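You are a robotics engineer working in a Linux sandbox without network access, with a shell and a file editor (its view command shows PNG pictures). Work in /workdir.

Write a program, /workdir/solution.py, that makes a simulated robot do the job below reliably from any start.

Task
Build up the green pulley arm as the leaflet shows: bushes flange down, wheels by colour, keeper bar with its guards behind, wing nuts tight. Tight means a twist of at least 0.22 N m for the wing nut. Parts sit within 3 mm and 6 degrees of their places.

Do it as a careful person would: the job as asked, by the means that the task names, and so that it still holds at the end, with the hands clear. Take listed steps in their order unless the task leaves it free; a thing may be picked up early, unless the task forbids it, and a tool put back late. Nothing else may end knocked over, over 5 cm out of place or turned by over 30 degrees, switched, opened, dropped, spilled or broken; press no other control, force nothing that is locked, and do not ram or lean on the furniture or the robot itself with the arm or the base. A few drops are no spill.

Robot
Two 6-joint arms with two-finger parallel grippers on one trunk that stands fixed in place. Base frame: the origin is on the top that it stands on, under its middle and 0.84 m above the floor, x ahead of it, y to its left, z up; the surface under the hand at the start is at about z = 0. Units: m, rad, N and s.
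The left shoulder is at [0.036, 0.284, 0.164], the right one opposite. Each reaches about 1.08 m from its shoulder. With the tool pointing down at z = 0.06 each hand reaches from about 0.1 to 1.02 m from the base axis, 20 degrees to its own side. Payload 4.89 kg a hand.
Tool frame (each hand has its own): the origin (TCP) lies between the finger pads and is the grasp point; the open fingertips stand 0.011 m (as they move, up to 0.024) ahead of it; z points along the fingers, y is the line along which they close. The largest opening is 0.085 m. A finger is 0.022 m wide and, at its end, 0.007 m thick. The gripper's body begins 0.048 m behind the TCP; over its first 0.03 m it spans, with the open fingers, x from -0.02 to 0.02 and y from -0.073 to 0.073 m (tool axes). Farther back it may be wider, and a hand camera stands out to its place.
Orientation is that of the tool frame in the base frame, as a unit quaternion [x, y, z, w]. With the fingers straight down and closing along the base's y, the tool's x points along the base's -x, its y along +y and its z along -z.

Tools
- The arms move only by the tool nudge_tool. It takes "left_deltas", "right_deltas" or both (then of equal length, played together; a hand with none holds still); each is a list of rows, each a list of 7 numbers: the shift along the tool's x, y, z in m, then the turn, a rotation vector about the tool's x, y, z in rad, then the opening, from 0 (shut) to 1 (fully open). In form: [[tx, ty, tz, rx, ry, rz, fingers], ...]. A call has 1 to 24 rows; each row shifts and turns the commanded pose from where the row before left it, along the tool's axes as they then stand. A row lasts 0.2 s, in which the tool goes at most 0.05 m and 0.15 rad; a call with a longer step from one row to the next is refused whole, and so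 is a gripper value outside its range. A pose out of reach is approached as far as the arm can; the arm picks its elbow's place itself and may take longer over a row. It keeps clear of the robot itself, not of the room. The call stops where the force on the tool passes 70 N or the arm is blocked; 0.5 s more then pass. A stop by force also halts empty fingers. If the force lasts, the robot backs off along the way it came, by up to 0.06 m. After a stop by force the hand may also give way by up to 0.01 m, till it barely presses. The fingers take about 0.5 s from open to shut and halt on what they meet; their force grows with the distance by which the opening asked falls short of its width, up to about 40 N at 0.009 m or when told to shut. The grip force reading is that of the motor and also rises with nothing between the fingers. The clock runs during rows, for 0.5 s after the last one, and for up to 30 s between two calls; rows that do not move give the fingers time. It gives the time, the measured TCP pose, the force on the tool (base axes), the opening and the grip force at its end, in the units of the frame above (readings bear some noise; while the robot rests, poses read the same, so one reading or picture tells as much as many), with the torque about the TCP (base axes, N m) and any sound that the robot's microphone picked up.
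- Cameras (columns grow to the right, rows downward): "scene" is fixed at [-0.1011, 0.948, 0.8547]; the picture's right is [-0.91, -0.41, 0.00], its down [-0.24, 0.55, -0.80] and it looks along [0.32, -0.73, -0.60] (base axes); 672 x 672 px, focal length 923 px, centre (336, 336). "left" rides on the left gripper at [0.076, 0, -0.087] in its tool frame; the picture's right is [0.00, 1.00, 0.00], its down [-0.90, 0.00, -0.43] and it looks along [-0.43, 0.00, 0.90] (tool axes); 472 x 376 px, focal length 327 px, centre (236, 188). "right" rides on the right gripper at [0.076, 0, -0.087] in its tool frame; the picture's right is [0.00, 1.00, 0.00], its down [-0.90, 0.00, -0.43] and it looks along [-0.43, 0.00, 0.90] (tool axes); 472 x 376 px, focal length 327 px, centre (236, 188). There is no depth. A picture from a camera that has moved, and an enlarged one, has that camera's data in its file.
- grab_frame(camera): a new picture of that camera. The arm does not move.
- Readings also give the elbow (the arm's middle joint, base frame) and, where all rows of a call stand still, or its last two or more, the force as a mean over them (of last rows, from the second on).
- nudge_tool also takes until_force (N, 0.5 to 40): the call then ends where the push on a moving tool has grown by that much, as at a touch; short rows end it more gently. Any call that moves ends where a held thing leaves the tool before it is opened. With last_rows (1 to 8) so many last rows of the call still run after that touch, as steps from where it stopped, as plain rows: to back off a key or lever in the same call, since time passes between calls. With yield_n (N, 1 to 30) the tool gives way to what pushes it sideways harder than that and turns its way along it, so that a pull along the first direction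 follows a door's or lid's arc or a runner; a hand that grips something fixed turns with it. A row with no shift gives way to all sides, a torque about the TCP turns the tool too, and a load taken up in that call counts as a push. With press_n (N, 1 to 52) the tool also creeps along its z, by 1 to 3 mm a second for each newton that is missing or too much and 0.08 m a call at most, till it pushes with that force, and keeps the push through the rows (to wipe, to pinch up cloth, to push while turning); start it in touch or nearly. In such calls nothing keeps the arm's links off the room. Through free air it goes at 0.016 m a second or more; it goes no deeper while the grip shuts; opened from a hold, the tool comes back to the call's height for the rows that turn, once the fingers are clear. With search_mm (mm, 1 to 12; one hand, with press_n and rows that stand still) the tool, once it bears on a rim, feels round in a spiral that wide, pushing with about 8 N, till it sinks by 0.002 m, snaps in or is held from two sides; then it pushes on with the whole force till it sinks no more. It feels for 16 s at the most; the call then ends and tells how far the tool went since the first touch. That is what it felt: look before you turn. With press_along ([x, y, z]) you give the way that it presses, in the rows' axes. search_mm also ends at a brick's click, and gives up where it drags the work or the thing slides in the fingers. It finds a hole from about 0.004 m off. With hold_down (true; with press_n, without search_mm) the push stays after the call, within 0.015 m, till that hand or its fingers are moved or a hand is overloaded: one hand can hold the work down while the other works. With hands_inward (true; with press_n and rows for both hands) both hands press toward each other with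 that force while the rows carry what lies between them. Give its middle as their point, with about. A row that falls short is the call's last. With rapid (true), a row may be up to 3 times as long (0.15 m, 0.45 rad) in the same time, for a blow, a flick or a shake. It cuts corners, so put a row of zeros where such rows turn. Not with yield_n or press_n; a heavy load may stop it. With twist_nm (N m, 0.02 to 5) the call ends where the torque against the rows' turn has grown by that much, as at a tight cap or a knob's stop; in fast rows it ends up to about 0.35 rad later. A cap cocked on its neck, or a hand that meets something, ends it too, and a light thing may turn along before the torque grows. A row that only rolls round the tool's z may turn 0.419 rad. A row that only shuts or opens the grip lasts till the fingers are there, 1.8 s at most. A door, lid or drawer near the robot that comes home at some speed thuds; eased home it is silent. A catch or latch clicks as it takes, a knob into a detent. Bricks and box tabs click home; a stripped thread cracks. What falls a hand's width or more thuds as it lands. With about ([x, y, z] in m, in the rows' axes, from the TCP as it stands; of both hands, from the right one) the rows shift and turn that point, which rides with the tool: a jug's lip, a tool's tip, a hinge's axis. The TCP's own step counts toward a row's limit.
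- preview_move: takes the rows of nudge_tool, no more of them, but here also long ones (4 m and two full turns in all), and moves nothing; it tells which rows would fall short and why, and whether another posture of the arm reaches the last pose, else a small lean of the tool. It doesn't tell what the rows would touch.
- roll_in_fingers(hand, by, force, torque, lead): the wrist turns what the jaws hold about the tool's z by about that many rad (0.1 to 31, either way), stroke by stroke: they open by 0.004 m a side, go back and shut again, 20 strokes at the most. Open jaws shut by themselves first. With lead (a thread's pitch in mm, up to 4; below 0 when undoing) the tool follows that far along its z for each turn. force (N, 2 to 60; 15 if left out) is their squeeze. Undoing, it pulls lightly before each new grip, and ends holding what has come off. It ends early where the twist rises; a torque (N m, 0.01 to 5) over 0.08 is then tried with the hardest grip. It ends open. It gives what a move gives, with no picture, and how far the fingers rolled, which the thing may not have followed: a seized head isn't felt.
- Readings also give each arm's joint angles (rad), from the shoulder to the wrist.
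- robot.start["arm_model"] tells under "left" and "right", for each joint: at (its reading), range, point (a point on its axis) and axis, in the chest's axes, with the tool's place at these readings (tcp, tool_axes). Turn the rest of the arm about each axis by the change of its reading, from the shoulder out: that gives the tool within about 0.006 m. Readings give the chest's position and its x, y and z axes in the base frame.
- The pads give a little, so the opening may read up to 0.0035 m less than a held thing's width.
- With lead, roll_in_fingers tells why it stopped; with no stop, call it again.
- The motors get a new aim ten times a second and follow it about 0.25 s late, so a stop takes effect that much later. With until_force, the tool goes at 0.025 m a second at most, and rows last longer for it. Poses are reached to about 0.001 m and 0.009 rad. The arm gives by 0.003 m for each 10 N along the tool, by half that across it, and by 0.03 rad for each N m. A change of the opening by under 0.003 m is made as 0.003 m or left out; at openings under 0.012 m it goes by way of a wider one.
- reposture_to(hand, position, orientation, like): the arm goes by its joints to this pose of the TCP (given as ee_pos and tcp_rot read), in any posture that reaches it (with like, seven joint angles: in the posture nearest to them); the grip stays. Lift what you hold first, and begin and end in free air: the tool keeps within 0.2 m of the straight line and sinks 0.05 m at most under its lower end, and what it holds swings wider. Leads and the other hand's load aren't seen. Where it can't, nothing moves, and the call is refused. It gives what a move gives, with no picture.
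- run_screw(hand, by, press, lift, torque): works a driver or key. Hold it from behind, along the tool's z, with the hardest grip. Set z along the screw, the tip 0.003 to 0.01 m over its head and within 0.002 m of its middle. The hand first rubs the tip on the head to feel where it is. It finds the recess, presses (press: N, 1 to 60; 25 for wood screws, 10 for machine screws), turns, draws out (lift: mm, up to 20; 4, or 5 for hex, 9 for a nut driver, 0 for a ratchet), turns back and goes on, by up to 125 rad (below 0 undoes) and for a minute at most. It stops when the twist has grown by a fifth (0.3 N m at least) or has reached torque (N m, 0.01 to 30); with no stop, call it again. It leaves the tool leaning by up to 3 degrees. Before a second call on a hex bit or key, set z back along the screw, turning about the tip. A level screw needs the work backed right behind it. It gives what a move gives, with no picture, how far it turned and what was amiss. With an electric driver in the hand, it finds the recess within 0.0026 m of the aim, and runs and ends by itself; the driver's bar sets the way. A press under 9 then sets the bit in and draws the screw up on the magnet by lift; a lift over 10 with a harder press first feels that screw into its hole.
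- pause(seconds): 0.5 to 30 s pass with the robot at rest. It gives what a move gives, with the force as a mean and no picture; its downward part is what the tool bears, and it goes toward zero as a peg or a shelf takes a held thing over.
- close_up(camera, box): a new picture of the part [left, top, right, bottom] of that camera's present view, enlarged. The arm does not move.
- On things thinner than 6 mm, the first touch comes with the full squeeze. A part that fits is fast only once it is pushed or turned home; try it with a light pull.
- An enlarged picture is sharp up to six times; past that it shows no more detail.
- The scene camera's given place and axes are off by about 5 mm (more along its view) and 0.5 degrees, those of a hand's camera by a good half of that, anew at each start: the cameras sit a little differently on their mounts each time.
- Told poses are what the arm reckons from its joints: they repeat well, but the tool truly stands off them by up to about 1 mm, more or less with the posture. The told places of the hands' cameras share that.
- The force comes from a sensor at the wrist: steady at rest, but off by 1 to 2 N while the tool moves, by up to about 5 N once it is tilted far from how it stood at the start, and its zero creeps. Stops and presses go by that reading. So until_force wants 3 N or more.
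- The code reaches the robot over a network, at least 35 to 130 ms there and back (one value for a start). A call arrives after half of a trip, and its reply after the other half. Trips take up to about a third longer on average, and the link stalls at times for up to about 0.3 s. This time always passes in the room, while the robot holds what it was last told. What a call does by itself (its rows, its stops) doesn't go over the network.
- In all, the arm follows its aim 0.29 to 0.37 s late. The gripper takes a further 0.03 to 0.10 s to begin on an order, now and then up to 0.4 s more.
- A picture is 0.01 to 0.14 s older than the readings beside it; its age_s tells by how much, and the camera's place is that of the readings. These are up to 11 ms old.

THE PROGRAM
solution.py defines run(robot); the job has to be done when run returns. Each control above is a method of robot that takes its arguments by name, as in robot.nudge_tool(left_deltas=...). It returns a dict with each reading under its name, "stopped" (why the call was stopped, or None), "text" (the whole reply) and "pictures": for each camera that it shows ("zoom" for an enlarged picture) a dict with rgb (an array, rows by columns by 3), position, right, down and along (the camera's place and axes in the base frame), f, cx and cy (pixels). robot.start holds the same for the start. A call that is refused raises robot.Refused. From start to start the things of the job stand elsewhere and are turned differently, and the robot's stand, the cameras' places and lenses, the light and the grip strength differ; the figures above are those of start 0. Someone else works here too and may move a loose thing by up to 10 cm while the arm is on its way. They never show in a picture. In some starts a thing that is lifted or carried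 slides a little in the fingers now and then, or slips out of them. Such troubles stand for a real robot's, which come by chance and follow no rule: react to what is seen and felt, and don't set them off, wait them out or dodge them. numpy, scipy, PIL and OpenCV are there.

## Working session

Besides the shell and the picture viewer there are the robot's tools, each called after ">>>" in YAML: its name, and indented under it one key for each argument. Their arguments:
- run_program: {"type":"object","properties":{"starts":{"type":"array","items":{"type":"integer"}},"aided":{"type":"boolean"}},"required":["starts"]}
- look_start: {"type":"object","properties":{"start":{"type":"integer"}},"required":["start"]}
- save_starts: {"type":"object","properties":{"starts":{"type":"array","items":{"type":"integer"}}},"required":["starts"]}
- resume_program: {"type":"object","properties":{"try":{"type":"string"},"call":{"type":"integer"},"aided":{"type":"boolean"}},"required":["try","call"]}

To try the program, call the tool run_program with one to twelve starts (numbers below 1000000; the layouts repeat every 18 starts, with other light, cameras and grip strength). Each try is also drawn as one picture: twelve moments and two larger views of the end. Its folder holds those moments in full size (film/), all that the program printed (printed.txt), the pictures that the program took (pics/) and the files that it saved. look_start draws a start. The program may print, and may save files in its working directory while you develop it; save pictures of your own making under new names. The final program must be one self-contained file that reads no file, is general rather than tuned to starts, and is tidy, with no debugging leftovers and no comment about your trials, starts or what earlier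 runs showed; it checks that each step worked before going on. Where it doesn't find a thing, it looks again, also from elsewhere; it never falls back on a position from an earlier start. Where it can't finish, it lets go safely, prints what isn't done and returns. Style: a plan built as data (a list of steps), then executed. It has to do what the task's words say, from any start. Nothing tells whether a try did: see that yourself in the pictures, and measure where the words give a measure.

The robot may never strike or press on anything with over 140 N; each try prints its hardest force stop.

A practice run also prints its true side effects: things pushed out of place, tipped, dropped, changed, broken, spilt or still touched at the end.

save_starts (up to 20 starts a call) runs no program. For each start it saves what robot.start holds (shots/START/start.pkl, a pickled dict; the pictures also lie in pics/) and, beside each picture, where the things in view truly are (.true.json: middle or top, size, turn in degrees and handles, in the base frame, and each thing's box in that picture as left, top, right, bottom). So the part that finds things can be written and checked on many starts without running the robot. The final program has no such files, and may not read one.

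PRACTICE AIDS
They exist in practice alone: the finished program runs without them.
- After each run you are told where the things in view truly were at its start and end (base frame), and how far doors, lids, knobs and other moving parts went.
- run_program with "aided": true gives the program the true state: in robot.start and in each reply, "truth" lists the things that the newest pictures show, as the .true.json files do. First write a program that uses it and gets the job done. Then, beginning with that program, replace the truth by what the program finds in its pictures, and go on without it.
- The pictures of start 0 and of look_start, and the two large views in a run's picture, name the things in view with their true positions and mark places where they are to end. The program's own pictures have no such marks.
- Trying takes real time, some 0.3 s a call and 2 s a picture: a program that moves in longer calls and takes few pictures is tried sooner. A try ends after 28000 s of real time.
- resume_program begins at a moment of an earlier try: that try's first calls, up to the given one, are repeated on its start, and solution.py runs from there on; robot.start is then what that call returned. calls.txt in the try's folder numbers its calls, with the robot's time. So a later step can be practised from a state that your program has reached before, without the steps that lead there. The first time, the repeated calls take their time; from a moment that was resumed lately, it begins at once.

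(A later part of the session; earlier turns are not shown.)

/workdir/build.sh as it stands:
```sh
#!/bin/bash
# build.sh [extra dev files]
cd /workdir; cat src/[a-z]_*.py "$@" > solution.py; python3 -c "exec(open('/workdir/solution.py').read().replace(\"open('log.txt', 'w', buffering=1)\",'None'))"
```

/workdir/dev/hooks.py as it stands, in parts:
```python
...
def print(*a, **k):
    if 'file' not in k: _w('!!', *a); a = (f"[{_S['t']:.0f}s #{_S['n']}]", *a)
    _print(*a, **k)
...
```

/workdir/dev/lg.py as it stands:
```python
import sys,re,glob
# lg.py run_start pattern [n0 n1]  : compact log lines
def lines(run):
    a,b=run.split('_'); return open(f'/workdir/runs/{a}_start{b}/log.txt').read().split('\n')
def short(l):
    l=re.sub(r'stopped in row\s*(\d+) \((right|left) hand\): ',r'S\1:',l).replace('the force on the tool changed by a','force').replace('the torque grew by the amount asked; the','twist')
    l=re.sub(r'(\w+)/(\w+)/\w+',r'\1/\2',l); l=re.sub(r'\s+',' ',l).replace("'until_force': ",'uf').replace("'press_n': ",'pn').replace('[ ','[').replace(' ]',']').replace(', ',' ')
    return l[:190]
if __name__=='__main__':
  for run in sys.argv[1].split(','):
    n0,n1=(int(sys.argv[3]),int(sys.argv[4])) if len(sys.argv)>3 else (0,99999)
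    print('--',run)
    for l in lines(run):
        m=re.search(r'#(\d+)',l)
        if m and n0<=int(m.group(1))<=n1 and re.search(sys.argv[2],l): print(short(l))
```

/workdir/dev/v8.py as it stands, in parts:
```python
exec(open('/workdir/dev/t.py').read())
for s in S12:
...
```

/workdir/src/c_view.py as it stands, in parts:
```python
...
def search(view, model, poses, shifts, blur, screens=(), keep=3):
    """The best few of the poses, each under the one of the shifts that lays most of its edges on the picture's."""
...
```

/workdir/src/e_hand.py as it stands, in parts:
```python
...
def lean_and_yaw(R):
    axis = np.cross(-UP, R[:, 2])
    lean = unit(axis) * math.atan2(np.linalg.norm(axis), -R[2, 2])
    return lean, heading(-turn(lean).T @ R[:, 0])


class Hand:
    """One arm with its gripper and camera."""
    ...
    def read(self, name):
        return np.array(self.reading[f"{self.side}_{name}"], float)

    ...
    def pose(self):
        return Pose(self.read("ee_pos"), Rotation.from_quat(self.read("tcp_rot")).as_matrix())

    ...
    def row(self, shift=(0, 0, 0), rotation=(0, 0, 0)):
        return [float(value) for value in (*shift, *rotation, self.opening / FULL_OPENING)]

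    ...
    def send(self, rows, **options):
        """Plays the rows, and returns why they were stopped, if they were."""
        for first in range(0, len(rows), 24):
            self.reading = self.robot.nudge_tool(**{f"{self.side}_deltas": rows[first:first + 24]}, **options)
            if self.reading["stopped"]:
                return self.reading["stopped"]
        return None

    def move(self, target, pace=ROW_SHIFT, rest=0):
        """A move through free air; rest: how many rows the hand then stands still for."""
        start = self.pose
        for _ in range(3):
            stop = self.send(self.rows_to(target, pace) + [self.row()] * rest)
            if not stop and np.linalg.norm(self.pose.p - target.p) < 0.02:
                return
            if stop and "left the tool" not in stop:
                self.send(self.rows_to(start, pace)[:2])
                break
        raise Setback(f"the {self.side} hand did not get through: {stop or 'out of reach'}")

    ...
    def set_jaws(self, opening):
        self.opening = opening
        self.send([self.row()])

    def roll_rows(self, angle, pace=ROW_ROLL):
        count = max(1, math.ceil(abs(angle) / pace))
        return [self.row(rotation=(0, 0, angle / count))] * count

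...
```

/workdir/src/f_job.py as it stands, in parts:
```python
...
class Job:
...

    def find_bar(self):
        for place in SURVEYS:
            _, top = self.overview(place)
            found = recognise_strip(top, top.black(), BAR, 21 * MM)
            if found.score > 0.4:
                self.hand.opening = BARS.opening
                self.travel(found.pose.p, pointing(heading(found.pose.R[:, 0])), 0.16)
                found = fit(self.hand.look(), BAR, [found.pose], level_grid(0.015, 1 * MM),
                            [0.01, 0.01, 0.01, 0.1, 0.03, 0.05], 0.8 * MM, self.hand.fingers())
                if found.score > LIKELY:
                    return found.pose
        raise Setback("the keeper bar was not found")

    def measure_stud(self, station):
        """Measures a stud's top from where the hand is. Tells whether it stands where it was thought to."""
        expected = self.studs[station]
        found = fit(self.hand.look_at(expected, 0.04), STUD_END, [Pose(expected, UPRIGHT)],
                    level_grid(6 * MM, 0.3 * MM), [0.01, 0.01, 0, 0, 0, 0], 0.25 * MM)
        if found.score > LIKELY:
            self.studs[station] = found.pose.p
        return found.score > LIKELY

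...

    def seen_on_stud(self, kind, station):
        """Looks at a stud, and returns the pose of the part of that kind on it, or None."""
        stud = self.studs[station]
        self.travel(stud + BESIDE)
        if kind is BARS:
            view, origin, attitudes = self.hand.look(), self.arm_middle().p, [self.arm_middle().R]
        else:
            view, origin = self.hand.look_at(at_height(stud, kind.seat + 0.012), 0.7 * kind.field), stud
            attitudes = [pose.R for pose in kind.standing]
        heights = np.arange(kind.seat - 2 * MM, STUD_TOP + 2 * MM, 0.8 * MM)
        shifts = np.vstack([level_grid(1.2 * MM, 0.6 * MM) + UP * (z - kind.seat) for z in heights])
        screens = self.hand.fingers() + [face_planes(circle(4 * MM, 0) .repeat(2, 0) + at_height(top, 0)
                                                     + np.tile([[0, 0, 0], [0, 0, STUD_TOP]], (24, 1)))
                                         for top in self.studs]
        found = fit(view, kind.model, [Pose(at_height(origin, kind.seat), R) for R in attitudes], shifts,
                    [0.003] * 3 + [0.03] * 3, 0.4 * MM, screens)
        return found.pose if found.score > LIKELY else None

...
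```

>>> run_program:
  starts: [11]
  aided: true

```text
start 11: the program crashed; ended at 21 s after 148 calls; force stops 0; side effects: none; picture: runs/016_start11/film.png
truly, at the start (base frame, m): green pulley arm middle [0.232, -0.044, 0.043], turned -90.0 degrees; red pulley wheel middle [0.43, -0.191, 0.012], turned -90.0 degrees; brass bush middle [0.348, 0.14, 0.015], turned -90.0 degrees; yellow pulley wheel middle [0.43, 0.183, 0.012], turned -90.0 degrees; brass bush middle [0.433, 0.04, 0.015], turned -90.0 degrees; white pulley wheel middle [0.43, -0.273, 0.012], turned -90.0 degrees; brass bush middle [0.433, -0.015, 0.015], turned -90.0 degrees; blue pulley wheel middle [0.43, 0.101, 0.012], turned -90.0 degrees; black keeper bar middle [0.356, -0.045, 0.018], turned -90.0 degrees; wing nut middle [0.433, -0.075, 0.015], turned -180.0 degrees; wing nut middle [0.433, -0.133, 0.015], turned -180.0 degrees; wing nut middle [0.348, -0.223, 0.015], turned -180.0 degrees; wing nut middle [0.348, -0.281, 0.015], turned -180.0 degrees; spray bottle trigger middle [0.65, 0.134, 0.225], turned to -0.0 degrees (shut 0.0, open 20.0); lid middle [0.61, -0.403, 0.18], turned 98.0 degrees; bag sealer arm middle [0.48, -0.507, 0.159], turned to -0.0 degrees (shut 0.0, open 24.0)
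truly, at the end (base frame, m): green pulley arm middle [0.232, -0.044, 0.043], turned -90.0 degrees; brass bush middle [0.348, 0.19, 0.015], turned -90.0 degrees; red pulley wheel middle [0.43, -0.191, 0.012], turned -90.0 degrees; brass bush middle [0.348, 0.14, 0.015], turned -90.0 degrees; yellow pulley wheel middle [0.43, 0.183, 0.012], turned -90.0 degrees; brass bush middle [0.433, 0.04, 0.015], turned -90.0 degrees; white pulley wheel middle [0.43, -0.273, 0.012], turned -90.0 degrees; brass bush middle [0.433, -0.015, 0.015], turned -90.0 degrees; blue pulley wheel middle [0.43, 0.101, 0.012], turned -90.0 degrees; black keeper bar middle [0.356, -0.045, 0.018], turned -90.0 degrees; wing nut middle [0.433, -0.075, 0.015], turned -180.0 degrees; wing nut middle [0.433, -0.133, 0.015], turned -180.0 degrees; wing nut middle [0.348, -0.223, 0.015], turned -180.0 degrees; wing nut middle [0.348, -0.281, 0.015], turned -180.0 degrees; long beige tray middle [0.388, -0.045, 0.011], turned -90.0 degrees; pulley arm leaflet middle [0.605, -0.128, 0.133], turned -90.0 degrees
truly, parts that move: spray bottle trigger turns from 0 (shut) to 20 (open) degrees: -0 at the start, -0 to -0 on the way, -0 at the end; bag sealer arm turns from 0 (shut) to 24 (open) degrees: -0 at the start, -0 to -0 on the way, -0 at the end
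PARK (0.45, 0.55, 0.55) [-0.654 -0.103  0.     1.119  1.014  1.571 -0.653]
(0.298, 0.24, 0.03) -2.6 every row is in reach
(0.298, 0.24, 0.03) -1.6 right hand would fall short: row 3 (row 3: the arm would meet the other arm; short by 0.118 m and 0.0 rad; no clear posture reaches the last pose from here; it does with the tool turned by [-0.227, 0.14, 0.0] rad about the base axes)
(0.298, 0.24, 0.03) .XX....
(0.232, 0.1925, 0.082) -1.6 right hand would fall short: row 1, 3 (row 1: the arm would meet the other arm; short by 0.007 m and 0.0 rad; no clear posture reaches the last pose from here; it does with the tool turned by [0.244, 0.07, 0.0] rad about the base axes)
(0.232, 0.1925, 0.082) -1 right hand would fall short: row 1, 2, 3 (row 1: the arm would meet the other arm; short by 0.012 m and 0.017 rad; another posture of the arm reaches the last pose)
(0.232, 0.1925, 0.082) XXXX..X
(0.232, 0.1925, 0.045) XXXX..X
(0.21, 0.21, 0.082) XXXXXXX
(0.348, 0.34, 0.03) .......
(0.27, 0.3, 0.03) XXXXXXX
(0.182, 0.0925, 0.05) .......
(0.16, 0.01, 0.05) .......
(0.182, -0.1475, 0.05) .......
(0.21, -0.2, 0.05) .......
PARK (0.42, 0.29, 0.7) [-0.007  0.3    0.     0.04   0.346  1.578 -0.007]
(0.298, 0.24, 0.03) .......
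(0.232, 0.1925, 0.082) XXXXXXX
(0.232, 0.1925, 0.045) XXXXXXX
(0.21, 0.21, 0.082) XXXXXXX
(0.348, 0.34, 0.03) .......
(0.27, 0.3, 0.03) XXXXXXX
(0.182, 0.0925, 0.05) .......
(0.16, 0.01, 0.05) .......
(0.182, -0.1475, 0.05) .......
(0.21, -0.2, 0.05) .......
Traceback (most recent call last):
  File "solution.py", line 1208, in run
    o.rise(0.55); o.move(Pose(np.array(park),DOWN)); print('PARK',park,o.read('joint angles'))
                  ~~~~~~^^^^^^^^^^^^^^^^^^^^^^^^^^^
  File "solution.py", line 653, in move
    raise Setback(f"the {self.side} hand did not get through: {stop or 'out of reach'}")
<run_path>.Setback: the left hand did not get through: out of reach
```

```bash
cd /workdir && cat > dev/x3.py <<'E'
PRESS=0
def run(robot):
    class R0:
        start=dict(robot.start)
    h=Hand.__new__(Hand); h.robot,h.side,h.reading=robot,'right',robot.start; h.sense=-1; h.opening=0.05
    h.swivel=np.array([0.06,-0.42,0.164]); h.offset=0.134
    def tr():
        r=robot.grab_frame(camera='scene'); t=r['truth']
        n=min([x for x in t if 'nut' in x['name']],key=lambda x:x['centre'][0]); a=[x for x in t if 'green' in x['name']][0]
        return f"nut {n['yaw']} z{n['centre'][2]} arm {a['yaw']} {a['centre'][:2]}"
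    def rep(tag):
        T=[h.read('torque')[2]]; F=h.read('contact_force')[2]
        h.send([h.row()]*2); T.append(h.read('torque')[2])
        print(tag,f"{math.degrees(lean_and_yaw(h.pose.R)[1]):.0f} z{h.pose.p[2]*1000:.1f} F{F} w{h.width*1000:.1f}",*T,tr())
    h.set_jaws(0); h.send(h.roll_rows(1.2))
    if PRESS: h.send([h.row((0,0,PRESS*0.0003))])
    rep('a')
    for i in range(22):
        h.send(h.roll_rows(0.075,0.04)); T=h.read('torque')[2]; rep('t')
        if T>0.6 and i>8: break
    h.set_jaws(0.05); rep('open'); 
    h.send(h.roll_rows(-0.9)); h.set_jaws(0)
    for i in range(12):
        h.send(h.roll_rows(-0.075,0.04)); rep('u')
E
./build.sh dev/x3.py
```

```text
(no output)
```

>>> resume_program:
  try: "015_start0"
  call: 374
  aided: true

```text
start 0: the program crashed; ended at 575 s after 37 calls; force stops 2, the hardest at 123 N; side effects: line nut is still touched; picture: runs/017_start0/film.png
truly, at the start (base frame, m): green pulley arm middle [0.232, 0.006, 0.043], turned -90.0 degrees; brass bush middle [0.346, 0.25, 0.015], turned -90.0 degrees; red pulley wheel middle [0.428, -0.131, 0.012], turned -90.0 degrees; brass bush middle [0.346, 0.2, 0.015], turned -90.0 degrees; yellow pulley wheel middle [0.428, 0.243, 0.012], turned -90.0 degrees; brass bush middle [0.431, 0.1, 0.015], turned -90.0 degrees; white pulley wheel middle [0.425, -0.204, 0.012], turned -100.0 degrees; brass bush middle [0.431, 0.045, 0.015], turned -90.0 degrees; blue pulley wheel middle [0.428, 0.161, 0.012], turned -90.0 degrees; black keeper bar middle [0.354, 0.015, 0.018], turned -90.0 degrees; wing nut middle [0.431, -0.015, 0.015], turned -180.0 degrees; wing nut middle [0.431, -0.073, 0.015], turned -180.0 degrees; wing nut middle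 [0.346, -0.163, 0.015], turned -180.0 degrees; wing nut middle [0.347, -0.221, 0.015], turned -180.0 degrees; lid middle [0.614, -0.346, 0.18], turned 105.0 degrees; lid middle [0.688, -0.337, 0.17], turned 94.0 degrees
truly, at the end (base frame, m): green pulley arm middle [0.232, 0.006, 0.043], turned -90.0 degrees; red pulley wheel middle [0.231, 0.095, 0.035], turned -119.0 degrees; yellow pulley wheel middle [0.232, 0.015, 0.035], turned -120.0 degrees; black keeper bar middle [0.242, -0.026, 0.043], turned -90.0 degrees; wing nut middle [0.232, 0.094, 0.064], turned -123.0 degrees; wing nut middle [0.432, -0.073, 0.015], turned -180.0 degrees; long beige tray middle [0.386, 0.015, 0.011], turned -90.0 degrees; stud press lever middle [0.456, 0.41, 0.322], turned to -0.0 degrees (shut 0.0, open 38.0); press stud middle [0.38, 0.32, 0.003], turned 90.0 degrees; press stud middle [0.38, 0.355, 0.003], turned 90.0 degrees; sponge middle [0.53, 0.2, 0.016]; press stud middle [0.38, 0.39, 0.003], turned 90.0 degrees; press stud middle [0.38, 0.425, 0.003], turned 90.0 degrees; pulley arm leaflet middle [0.605, -0.078, 0.133], turned -90.0 degrees; laundry scale pan middle [0.37, 0.73, 0.195], slid to 0.0003 (shut 0.0, open 0.03); stud press ram middle [0.505, 0.41, 0.146], slid to -0.0 (shut 0.0, open 0.046)
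truly, parts that move: stud press lever turns from 0 (shut) to 38 (open) degrees: -0 at the start, -0 to -0 on the way, -0 at the end; laundry scale pan slides from 0 (shut) to 30 (open) mm: 0.3 at the start, 0.3 to 0.3 on the way, 0.3 at the end; spray bottle trigger turns from 0 (shut) to 20 (open) degrees: -0 at the start, -0 to -0 on the way, -0 at the end; stud press ram slides from 0 (shut) to 46 (open) mm: -0 at the start, -0 to -0 on the way, -0 at the end
a 77 z81.0 F-0.3 w16.7 0.15 0.04 nut -180.0 z0.015 arm -90.0 [0.232, 0.006]
t 73 z81.0 F0.4 w16.7 0.19 0.04 nut -180.0 z0.015 arm -90.0 [0.232, 0.006]
t 69 z81.0 F-0.1 w16.7 0.16 0.1 nut -180.0 z0.015 arm -90.0 [0.232, 0.006]
t 64 z81.0 F-0.3 w16.7 0.09 0.0 nut -180.0 z0.015 arm -90.0 [0.232, 0.006]
t 60 z80.9 F0.2 w16.3 0.06 0.0 nut -180.0 z0.015 arm -90.0 [0.232, 0.006]
t 56 z80.9 F-0.1 w16.0 0.0 -0.02 nut -180.0 z0.015 arm -90.0 [0.232, 0.006]
t 51 z80.9 F-0.5 w15.6 0.1 0.08 nut -180.0 z0.015 arm -90.0 [0.232, 0.006]
t 47 z80.9 F-0.1 w15.6 0.23 0.13 nut -180.0 z0.015 arm -90.0 [0.232, 0.006]
t 43 z80.9 F-0.2 w16.0 0.3 0.21 nut -180.0 z0.015 arm -90.0 [0.232, 0.006]
t 39 z80.9 F0.3 w16.0 0.32 0.16 nut -180.0 z0.015 arm -90.0 [0.232, 0.006]
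t 34 z80.9 F0.5 w16.0 0.42 0.24 nut -180.0 z0.015 arm -90.0 [0.232, 0.006]
Traceback (most recent call last):
  File "solution.py", line 1213, in run
    h.send(h.roll_rows(0.075,0.04)); T=h.read('torque')[2]; rep('t')
                                                            ~~~^^^^^
  File "solution.py", line 1208, in rep
    print(tag,f"{math.degrees(lean_and_yaw(h.pose.R)[1]):.0f} z{h.pose.p[2]*1000:.1f} F{F} w{h.width*1000:.1f}",*T,tr())
                                                                                                                   ~~^^
  File "solution.py", line 1203, in tr
    n=min([x for x in t if 'nut' in x['name']],key=lambda x:x['centre'][0]); a=[x for x in t if 'green' in x['name']][0]
                                                                               ~~~~~~~~~~~~~~~~~~~~~~~~~~~~~~~~~~~~~~^^^
IndexError: list index out of range
```

```bash
cd /workdir && python3 - <<'E'
s=open('dev/x3.py').read()
a=s.index("        r=robot.grab_frame"); b=s.index("    def rep")
s=s[:a]+'''        t=robot.grab_frame(camera='right')['truth']
        n=[x['yaw'] for x in t if 'nut' in x['name'] and x['centre'][2]>0.05]; a=[x['yaw'] for x in t if 'green' in x['name'] or 'keeper' in x['name']]
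        return f"nut {n} arm {a}"
'''+s[b:]
open('dev/x3.py','w').write(s)
E
./build.sh dev/x3.py
```

```text
(no output)
```

>>> resume_program:
  try: "015_start0"
  call: 374
  aided: true

```text
start 0: the program ran to its end; ended at 616 s after 84 calls; force stops 0; side effects: line nut is still touched; picture: runs/018_start0/film.png
truly, at the start (base frame, m): green pulley arm middle [0.232, 0.006, 0.043], turned -90.0 degrees; brass bush middle [0.346, 0.25, 0.015], turned -90.0 degrees; red pulley wheel middle [0.428, -0.131, 0.012], turned -90.0 degrees; brass bush middle [0.346, 0.2, 0.015], turned -90.0 degrees; yellow pulley wheel middle [0.428, 0.243, 0.012], turned -90.0 degrees; brass bush middle [0.431, 0.1, 0.015], turned -90.0 degrees; white pulley wheel middle [0.425, -0.204, 0.012], turned -100.0 degrees; brass bush middle [0.431, 0.045, 0.015], turned -90.0 degrees; blue pulley wheel middle [0.428, 0.161, 0.012], turned -90.0 degrees; black keeper bar middle [0.354, 0.015, 0.018], turned -90.0 degrees; wing nut middle [0.431, -0.015, 0.015], turned -180.0 degrees; wing nut middle [0.431, -0.073, 0.015], turned -180.0 degrees; wing nut middle [0.346, -0.163, 0.015], turned -180.0 degrees; wing nut middle [0.347, -0.221, 0.015], turned -180.0 degrees; lid middle [0.614, -0.346, 0.18], turned 105.0 degrees; lid middle [0.688, -0.337, 0.17], turned 94.0 degrees
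truly, at the end (base frame, m): green pulley arm middle [0.231, 0.006, 0.043], turned -90.0 degrees; red pulley wheel middle [0.231, 0.094, 0.035], turned -119.0 degrees; yellow pulley wheel middle [0.232, 0.014, 0.035], turned -120.0 degrees; blue pulley wheel middle [0.231, -0.145, 0.035], turned -90.0 degrees; black keeper bar middle [0.242, -0.026, 0.043], turned -90.0 degrees; wing nut middle [0.231, 0.094, 0.065], turned -81.0 degrees; wing nut middle [0.432, -0.073, 0.015], turned -180.0 degrees; long beige tray middle [0.386, 0.015, 0.011], turned -90.0 degrees; stud press lever middle [0.456, 0.41, 0.322], turned to -0.0 degrees (shut 0.0, open 38.0); press stud middle [0.38, 0.32, 0.003], turned 90.0 degrees; press stud middle [0.38, 0.355, 0.003], turned 90.0 degrees; sponge middle [0.53, 0.2, 0.016]; press stud middle [0.38, 0.39, 0.003], turned 90.0 degrees; press stud middle [0.38, 0.425, 0.003], turned 90.0 degrees; pulley arm leaflet middle [0.605, -0.078, 0.133], turned -90.0 degrees; face towel middle [0.369, 0.73, 0.199], its own corners [[0.502, 0.663, 0.197], [0.501, 0.668, 0.202], [0.24, 0.67, 0.203], [0.24, 0.666, 0.197]], 52% lying open
truly, parts that move: stud press lever turns from 0 (shut) to 38 (open) degrees: -0 at the start, -0 to -0 on the way, -0 at the end
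a 77 z81.0 F-0.3 w16.7 0.15 0.04 nut [-103.0] arm [-90.0, -90.0]
t 73 z81.0 F0.1 w16.7 0.17 0.04 nut [-107.0] arm [-90.0, -90.0]
t 69 z81.0 F-0.1 w16.7 0.16 0.09 nut [-107.0] arm [-90.0, -90.0]
t 64 z81.0 F-0.3 w16.7 0.09 0.06 nut [-107.0] arm [-90.0, -90.0]
t 60 z80.9 F0.4 w16.3 0.06 0.0 nut [-107.0] arm [-90.0, -90.0]
t 56 z80.9 F-0.2 w16.0 0.01 -0.05 nut [-107.0] arm [-90.0, -90.0]
t 51 z80.9 F0.1 w15.6 0.07 0.03 nut [-107.0] arm [-90.0, -90.0]
t 47 z80.9 F-0.2 w15.6 0.22 0.12 nut [-109.0] arm [-90.0, -90.0]
t 43 z80.9 F0.1 w16.0 0.28 0.19 nut [-113.0] arm [-90.0, -90.0]
t 39 z80.9 F0.2 w16.0 0.33 0.18 nut [-116.0] arm [-90.0, -90.0]
t 35 z80.9 F-0.4 w16.0 0.43 0.26 nut [-119.0] arm [-90.0, -90.0]
t 30 z80.9 F-0.2 w16.0 0.49 0.24 nut [-123.0] arm [-90.0, -90.0]
t 26 z80.9 F-0.3 w16.0 0.52 0.3 nut [-127.0] arm [-90.0, -90.0]
t 22 z81.0 F0.0 w16.0 0.62 0.36 nut [-130.0] arm [-90.0, -90.0]
open 21 z81.2 F-0.1 w50.0 0.03 0.03 nut [-130.0] arm [-90.0, -90.0]
u 77 z81.3 F-0.4 w16.0 -0.32 -0.2 nut [-130.0] arm [-90.0, -90.0]
u 81 z81.3 F-0.4 w16.0 -0.43 -0.18 nut [-127.0] arm [-90.0, -90.0]
u 85 z81.3 F0.3 w16.0 -0.37 -0.17 nut [-122.0] arm [-90.0, -90.0]
u 90 z81.3 F0.3 w16.0 -0.28 -0.12 nut [-117.0] arm [-90.0, -90.0]
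u 94 z81.3 F-0.5 w16.0 -0.21 -0.11 nut [-113.0] arm [-90.0, -90.0]
u 98 z81.3 F0.4 w16.0 -0.14 -0.1 nut [-109.0] arm [-90.0, -90.0]
u 103 z81.3 F1.1 w16.0 -0.1 -0.07 nut [-104.0] arm [-90.0, -90.0]
u 107 z81.3 F-0.1 w16.0 -0.05 -0.03 nut [-100.0] arm [-90.0, -90.0]
u 111 z81.3 F0.4 w16.0 -0.05 -0.04 nut [-95.0] arm [-90.0, -90.0]
u 116 z81.4 F0.6 w16.0 -0.04 -0.02 nut [-90.0] arm [-90.0, -90.0]
u 120 z81.4 F0.0 w16.0 -0.03 -0.02 nut [-86.0] arm [-90.0, -90.0]
u 124 z81.4 F0.8 w16.0 -0.01 -0.02 nut [-81.0] arm [-90.0, -90.0]
```

```bash
cd /workdir && python3 - <<'E'
import sys,re; sys.path.insert(0,'/workdir/dev')
from lg import *
for s in (0,1,4,8,11,14):
    L=lines(f'015_{s}'); out=[]
    for i,l in enumerate(L):
        if 'HELD' in l:
            m=re.search(r'FIT \S+ (\w+) (\S+)',L[i-1]); out.append(m[1][:2]+m[2][1:]+re.sub(r'\s+',' ',l.split('HELD')[1]).replace('[ ','[').replace(' ]',']').strip())
    print(s,' '.join(out[:13]))
    print('   left:',[re.search(r'#\d+ \S+',l)[0] for l in L if 'left the tool' in l][:8])
    sc={}
    for l in L:
        m=re.search(r'FIT (\w+)/\S+ (\w+) (\S+)',l)
        if m and m[1] in('seen_on_stud','take','measure_stud','find_bar'): sc.setdefault(m[1][:9]+m[2][:2],[]).append(m[3][1:])
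    print('   ',{k:' '.join(v[:9]) for k,v in sc.items() if k[:4]=='seen' or 'BA' in k})
E
grep -h "seen_on_stud.* BAR\|seen_on_stud.* NUT" runs/015_start{0,4}/log.txt | cut -c1-110 | head -12
```

```text
0 BU.78[-0.7 0.8 31.5] [0. -0.4] BU.75[-0.8 0.7 31.6] [0.2 -0.8] BU.76[-0.5 0.7 31.2] [-0.4 -0.7] BU.79[-1.3 0.7 31.7] [0.5 -0.6] WH.76[-0.3 0.2 22.] [-0.4 0.1] WH.72[0.5 0.8 22.6] [-0.5 -0.2] WH.61[1.1 0.5 22.9] [-0.4 -0.2] WH.73[-0.2 0.6 21.9] [-0.5 -0.1] BA.75[0. -0.2 23.4] [0.2 2.4] NU.86[0.8 0.6 26.6] [-1. -0.3] NU.86[0.6 0.8 26.9] [-0.8 -0.2]
   left: ['#244 move/press_home/fit_part']
    {'seen_on_sBU': '.85 .84 .85 .88', 'seen_on_sWH': '.91 .92 .89 .91 .86 .85 .91 .89', 'find_barBA': '.80', 'takeBA': '.79', 'seen_on_sBA': '.69', 'seen_on_sNU': '.75 .78 .14 .12 .15 .11 .12'}
1 BU.73[-1.1 -0.4 31.5] [0.2 0.5] BU.74[-0.7 -0.6 32.] [0.3 0.5] BU.74[-0.6 -0.5 32.1] [-0. 0.5] BU.75[-0.4 -0.5 31.8] [0.3 0.5] WH.69[0.1 -0.6 22.5] [-0.3 -0.2] WH.71[0.1 -0.1 22.5] [-0.8 0.3] WH.64[0.3 -0.1 22.1] [-0.6 0.1] WH.68[-0.9 -0. 22.9] [0. -0.1] BA.64[1.1 0.1 23.2] [0.2 2.2] NU.81[1.3 -0.5 26.9] [-1.2 0.2] NU.81[0.1 -0.1 26.7] [-0.6 0.]
   left: ['#207 move/press_home/fit_part', '#245 move/press_home/fit_part', '#283 move/press_home/fit_part']
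    {'seen_on_sBU': '.76 .78 .75 .78', 'seen_on_sWH': '.85 .84 .80 .82 .67 .72 .84 .86', 'find_barBA': '.76', 'takeBA': '.77', 'seen_on_sBA': '.61', 'seen_on_sNU': '.73 .67 .15 .16 .15 .14 .15'}
4 BU.76[-0.9 -0.5 31.7] [0.2 0.2] BU.74[-0.5 -0.6 31.4] [0.2 1.] BU.75[0.2 -0.7 31.5] [-0.2 1.1] BU.78[-0.2 -0.4 32.5] [0.4 0.3] WH.75[0.2 -0.4 22.5] [-0.2 -0.4] WH.75[1. -0.3 23.] [-0.2 0.1] WH.64[0.1 -0.4 22.5] [-0. 0.] WH.70[0.4 -0.1 21.9] [0.2 0.1] BA.80[-0.7 0.4 24.2] [0.3 1.5] BA.77[-0.6 0.3 24.1] [0.4 1.5] NU.78[0.7 -0.6 27.] [-0.8 0.3] NU.79[0.4 -0.5 26.9] [-0.9 0.6] NU.78[-0.2 -0.5 27.4] [-1.1 0.4]
   left: ['#169 move/press_home/fit_part', '#243 move/press_home/fit_part']
    {'seen_on_sBU': '.83 .78 .79 .84', 'seen_on_sWH': '.87 .89 .86 .86 .70 .77 .88 .87', 'find_barBA': '.79', 'takeBA': '.80', 'seen_on_sBA': '.65', 'seen_on_sNU': '.72 .71 .70 .19 .19 .19 .19 .16'}
8 BU.66[-0.9 -0.4 31.4] [0.4 0.6] BU.66[-0.5 -0.6 30.6] [0.7 0.9] BU.69[-0. -0.6 31.5] [0. 0.7]
   left: []
    {'seen_on_sBU': '.77 .77 .70 .04 .05 .04 .06 .06'}
11 BU.61[0.2 -0.1 31.1] [-0.2 0.2] BU.62[-0.2 0.5 31.3] [-0.2 -0.6] BU.63[-1.4 -0.1 31.8] [0.4 0.4] BU.66[-0.9 -0.4 31.4] [0.3 0.2] BU.66[-1.1 0.6 31.2] [0.2 -0.7] WH.58[0.1 -0.2 21.9] [-0.5 -0.1] WH.60[0.2 0.1 22.3] [-0.5 -0.2] WH.56[-0.2 -0.2 22.2] [-0.5 0.1] WH.61[0.5 0.2 22.6] [-0.2 -0.2] BA.66[0.7 0.5 23.] [0.1 2.6] NU.78[0.8 -0.1 26.3] [-0.8 0.3]
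   left: ['#182 move/press_home/fit_part', '#257 press_home/fit_part/g', '#296 move/press_home/fit_part']
    {'seen_on_sBU': '.74 .72 .72 .83', 'seen_on_sWH': '.78 .83 .73 .80 .66 .66 .82 .82', 'find_barBA': '.75', 'takeBA': '.71', 'seen_on_sBA': '.57', 'seen_on_sNU': '.54 .13 .13 .13 .14 .13'}
14 BU.43[-1.2 0.3 31.6] [0.6 1.2] BU.73[-0.2 0.9 31.7] [0.3 -0.9] BU.75[-0.3 1.1 31.2] [0.3 -1.] BU.78[-1.3 0.8 31.2] [-0.1 -0.8] BU.76[-0. 1.1 30.7] [0.5 -1.] WH.72[-0.1 0.8 22.6] [-0.6 -0.3] WH.71[-0.7 0.9 22.] [-0.1 -0.] WH.67[-0. 0.7 23.2] [-0.9 0.] WH.68[-0.7 0.7 21.8] [-0.2 -0.2] BA.70[0.4 0.2 22.8] [0.4 1.7] NU.83[0.5 0.9 26.1] [-0.9 -0.4] NU.80[0.3 0.6 26.7] [-1.1 -0.4] NU.82[0.4 0.8 27.5] [-1.2 -0.6]
   left: ['#183 move/press_home/fit_part', '#222 move/press_home/fit_part', '#261 move/press_home/fit_part', '#314 move/press_home/fit_part']
    {'seen_on_sBU': '.82 .79 .79 .85', 'seen_on_sWH': '.89 .90 .84 .84 .76 .77 .15 .86 .87', 'find_barBA': '.77', 'takeBA': '.80', 'seen_on_sBA': '.67', 'seen_on_sNU': '.15 .15 .16 .15 .13'}
 421.7 #311   FIT seen_on_stud/fit_part BAR 0.69 [232.3 -25.6  45. ] tilt 0.1 hd -90.3
 583.1 #408   FIT seen_on_stud/fit_nut NUT 0.75 [231.1  94.   54.9] tilt 0.9 hd 34.4
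 765.9 #523   FIT seen_on_stud/fit_nut NUT 0.78 [228.8  14.5  54.9] tilt 0.1 hd -4.6
 820.2 #554   FIT seen_on_stud/fit_nut NUT 0.14 [231.7 -65.2  57.4] tilt 0.9 hd 0.9
 875.0 #585   FIT seen_on_stud/fit_nut NUT 0.12 [232.1 -65.3  55.8] tilt 0.4 hd 160.2
 934.6 #620   FIT seen_on_stud/fit_nut NUT 0.15 [230.5 -66.5  62.9] tilt 0.6 hd 158.6
 991.1 #651   FIT seen_on_stud/fit_nut NUT 0.11 [232.6 -67.2  52.3] tilt 0.3 hd 10.3
1057.5 #689   FIT seen_on_stud/fit_nut NUT 0.12 [232.3 -66.8  54.9] tilt 1.4 hd 10.4
 436.1 #319   FIT seen_on_stud/fit_part BAR 0.65 [230.6  24.3  44.9] tilt 0.6 hd -90.4
 604.8 #419   FIT seen_on_stud/fit_nut NUT 0.72 [230.8 142.5  55. ] tilt 1.0 hd 39.7
 755.8 #504   FIT seen_on_stud/fit_nut NUT 0.71 [227.8  61.9  54.9] tilt 1.0 hd 46.6
 963.1 #624   FIT seen_on_stud/fit_nut NUT 0.70 [223.4 -18.8  54.6] tilt 0.6 hd 22.3
```

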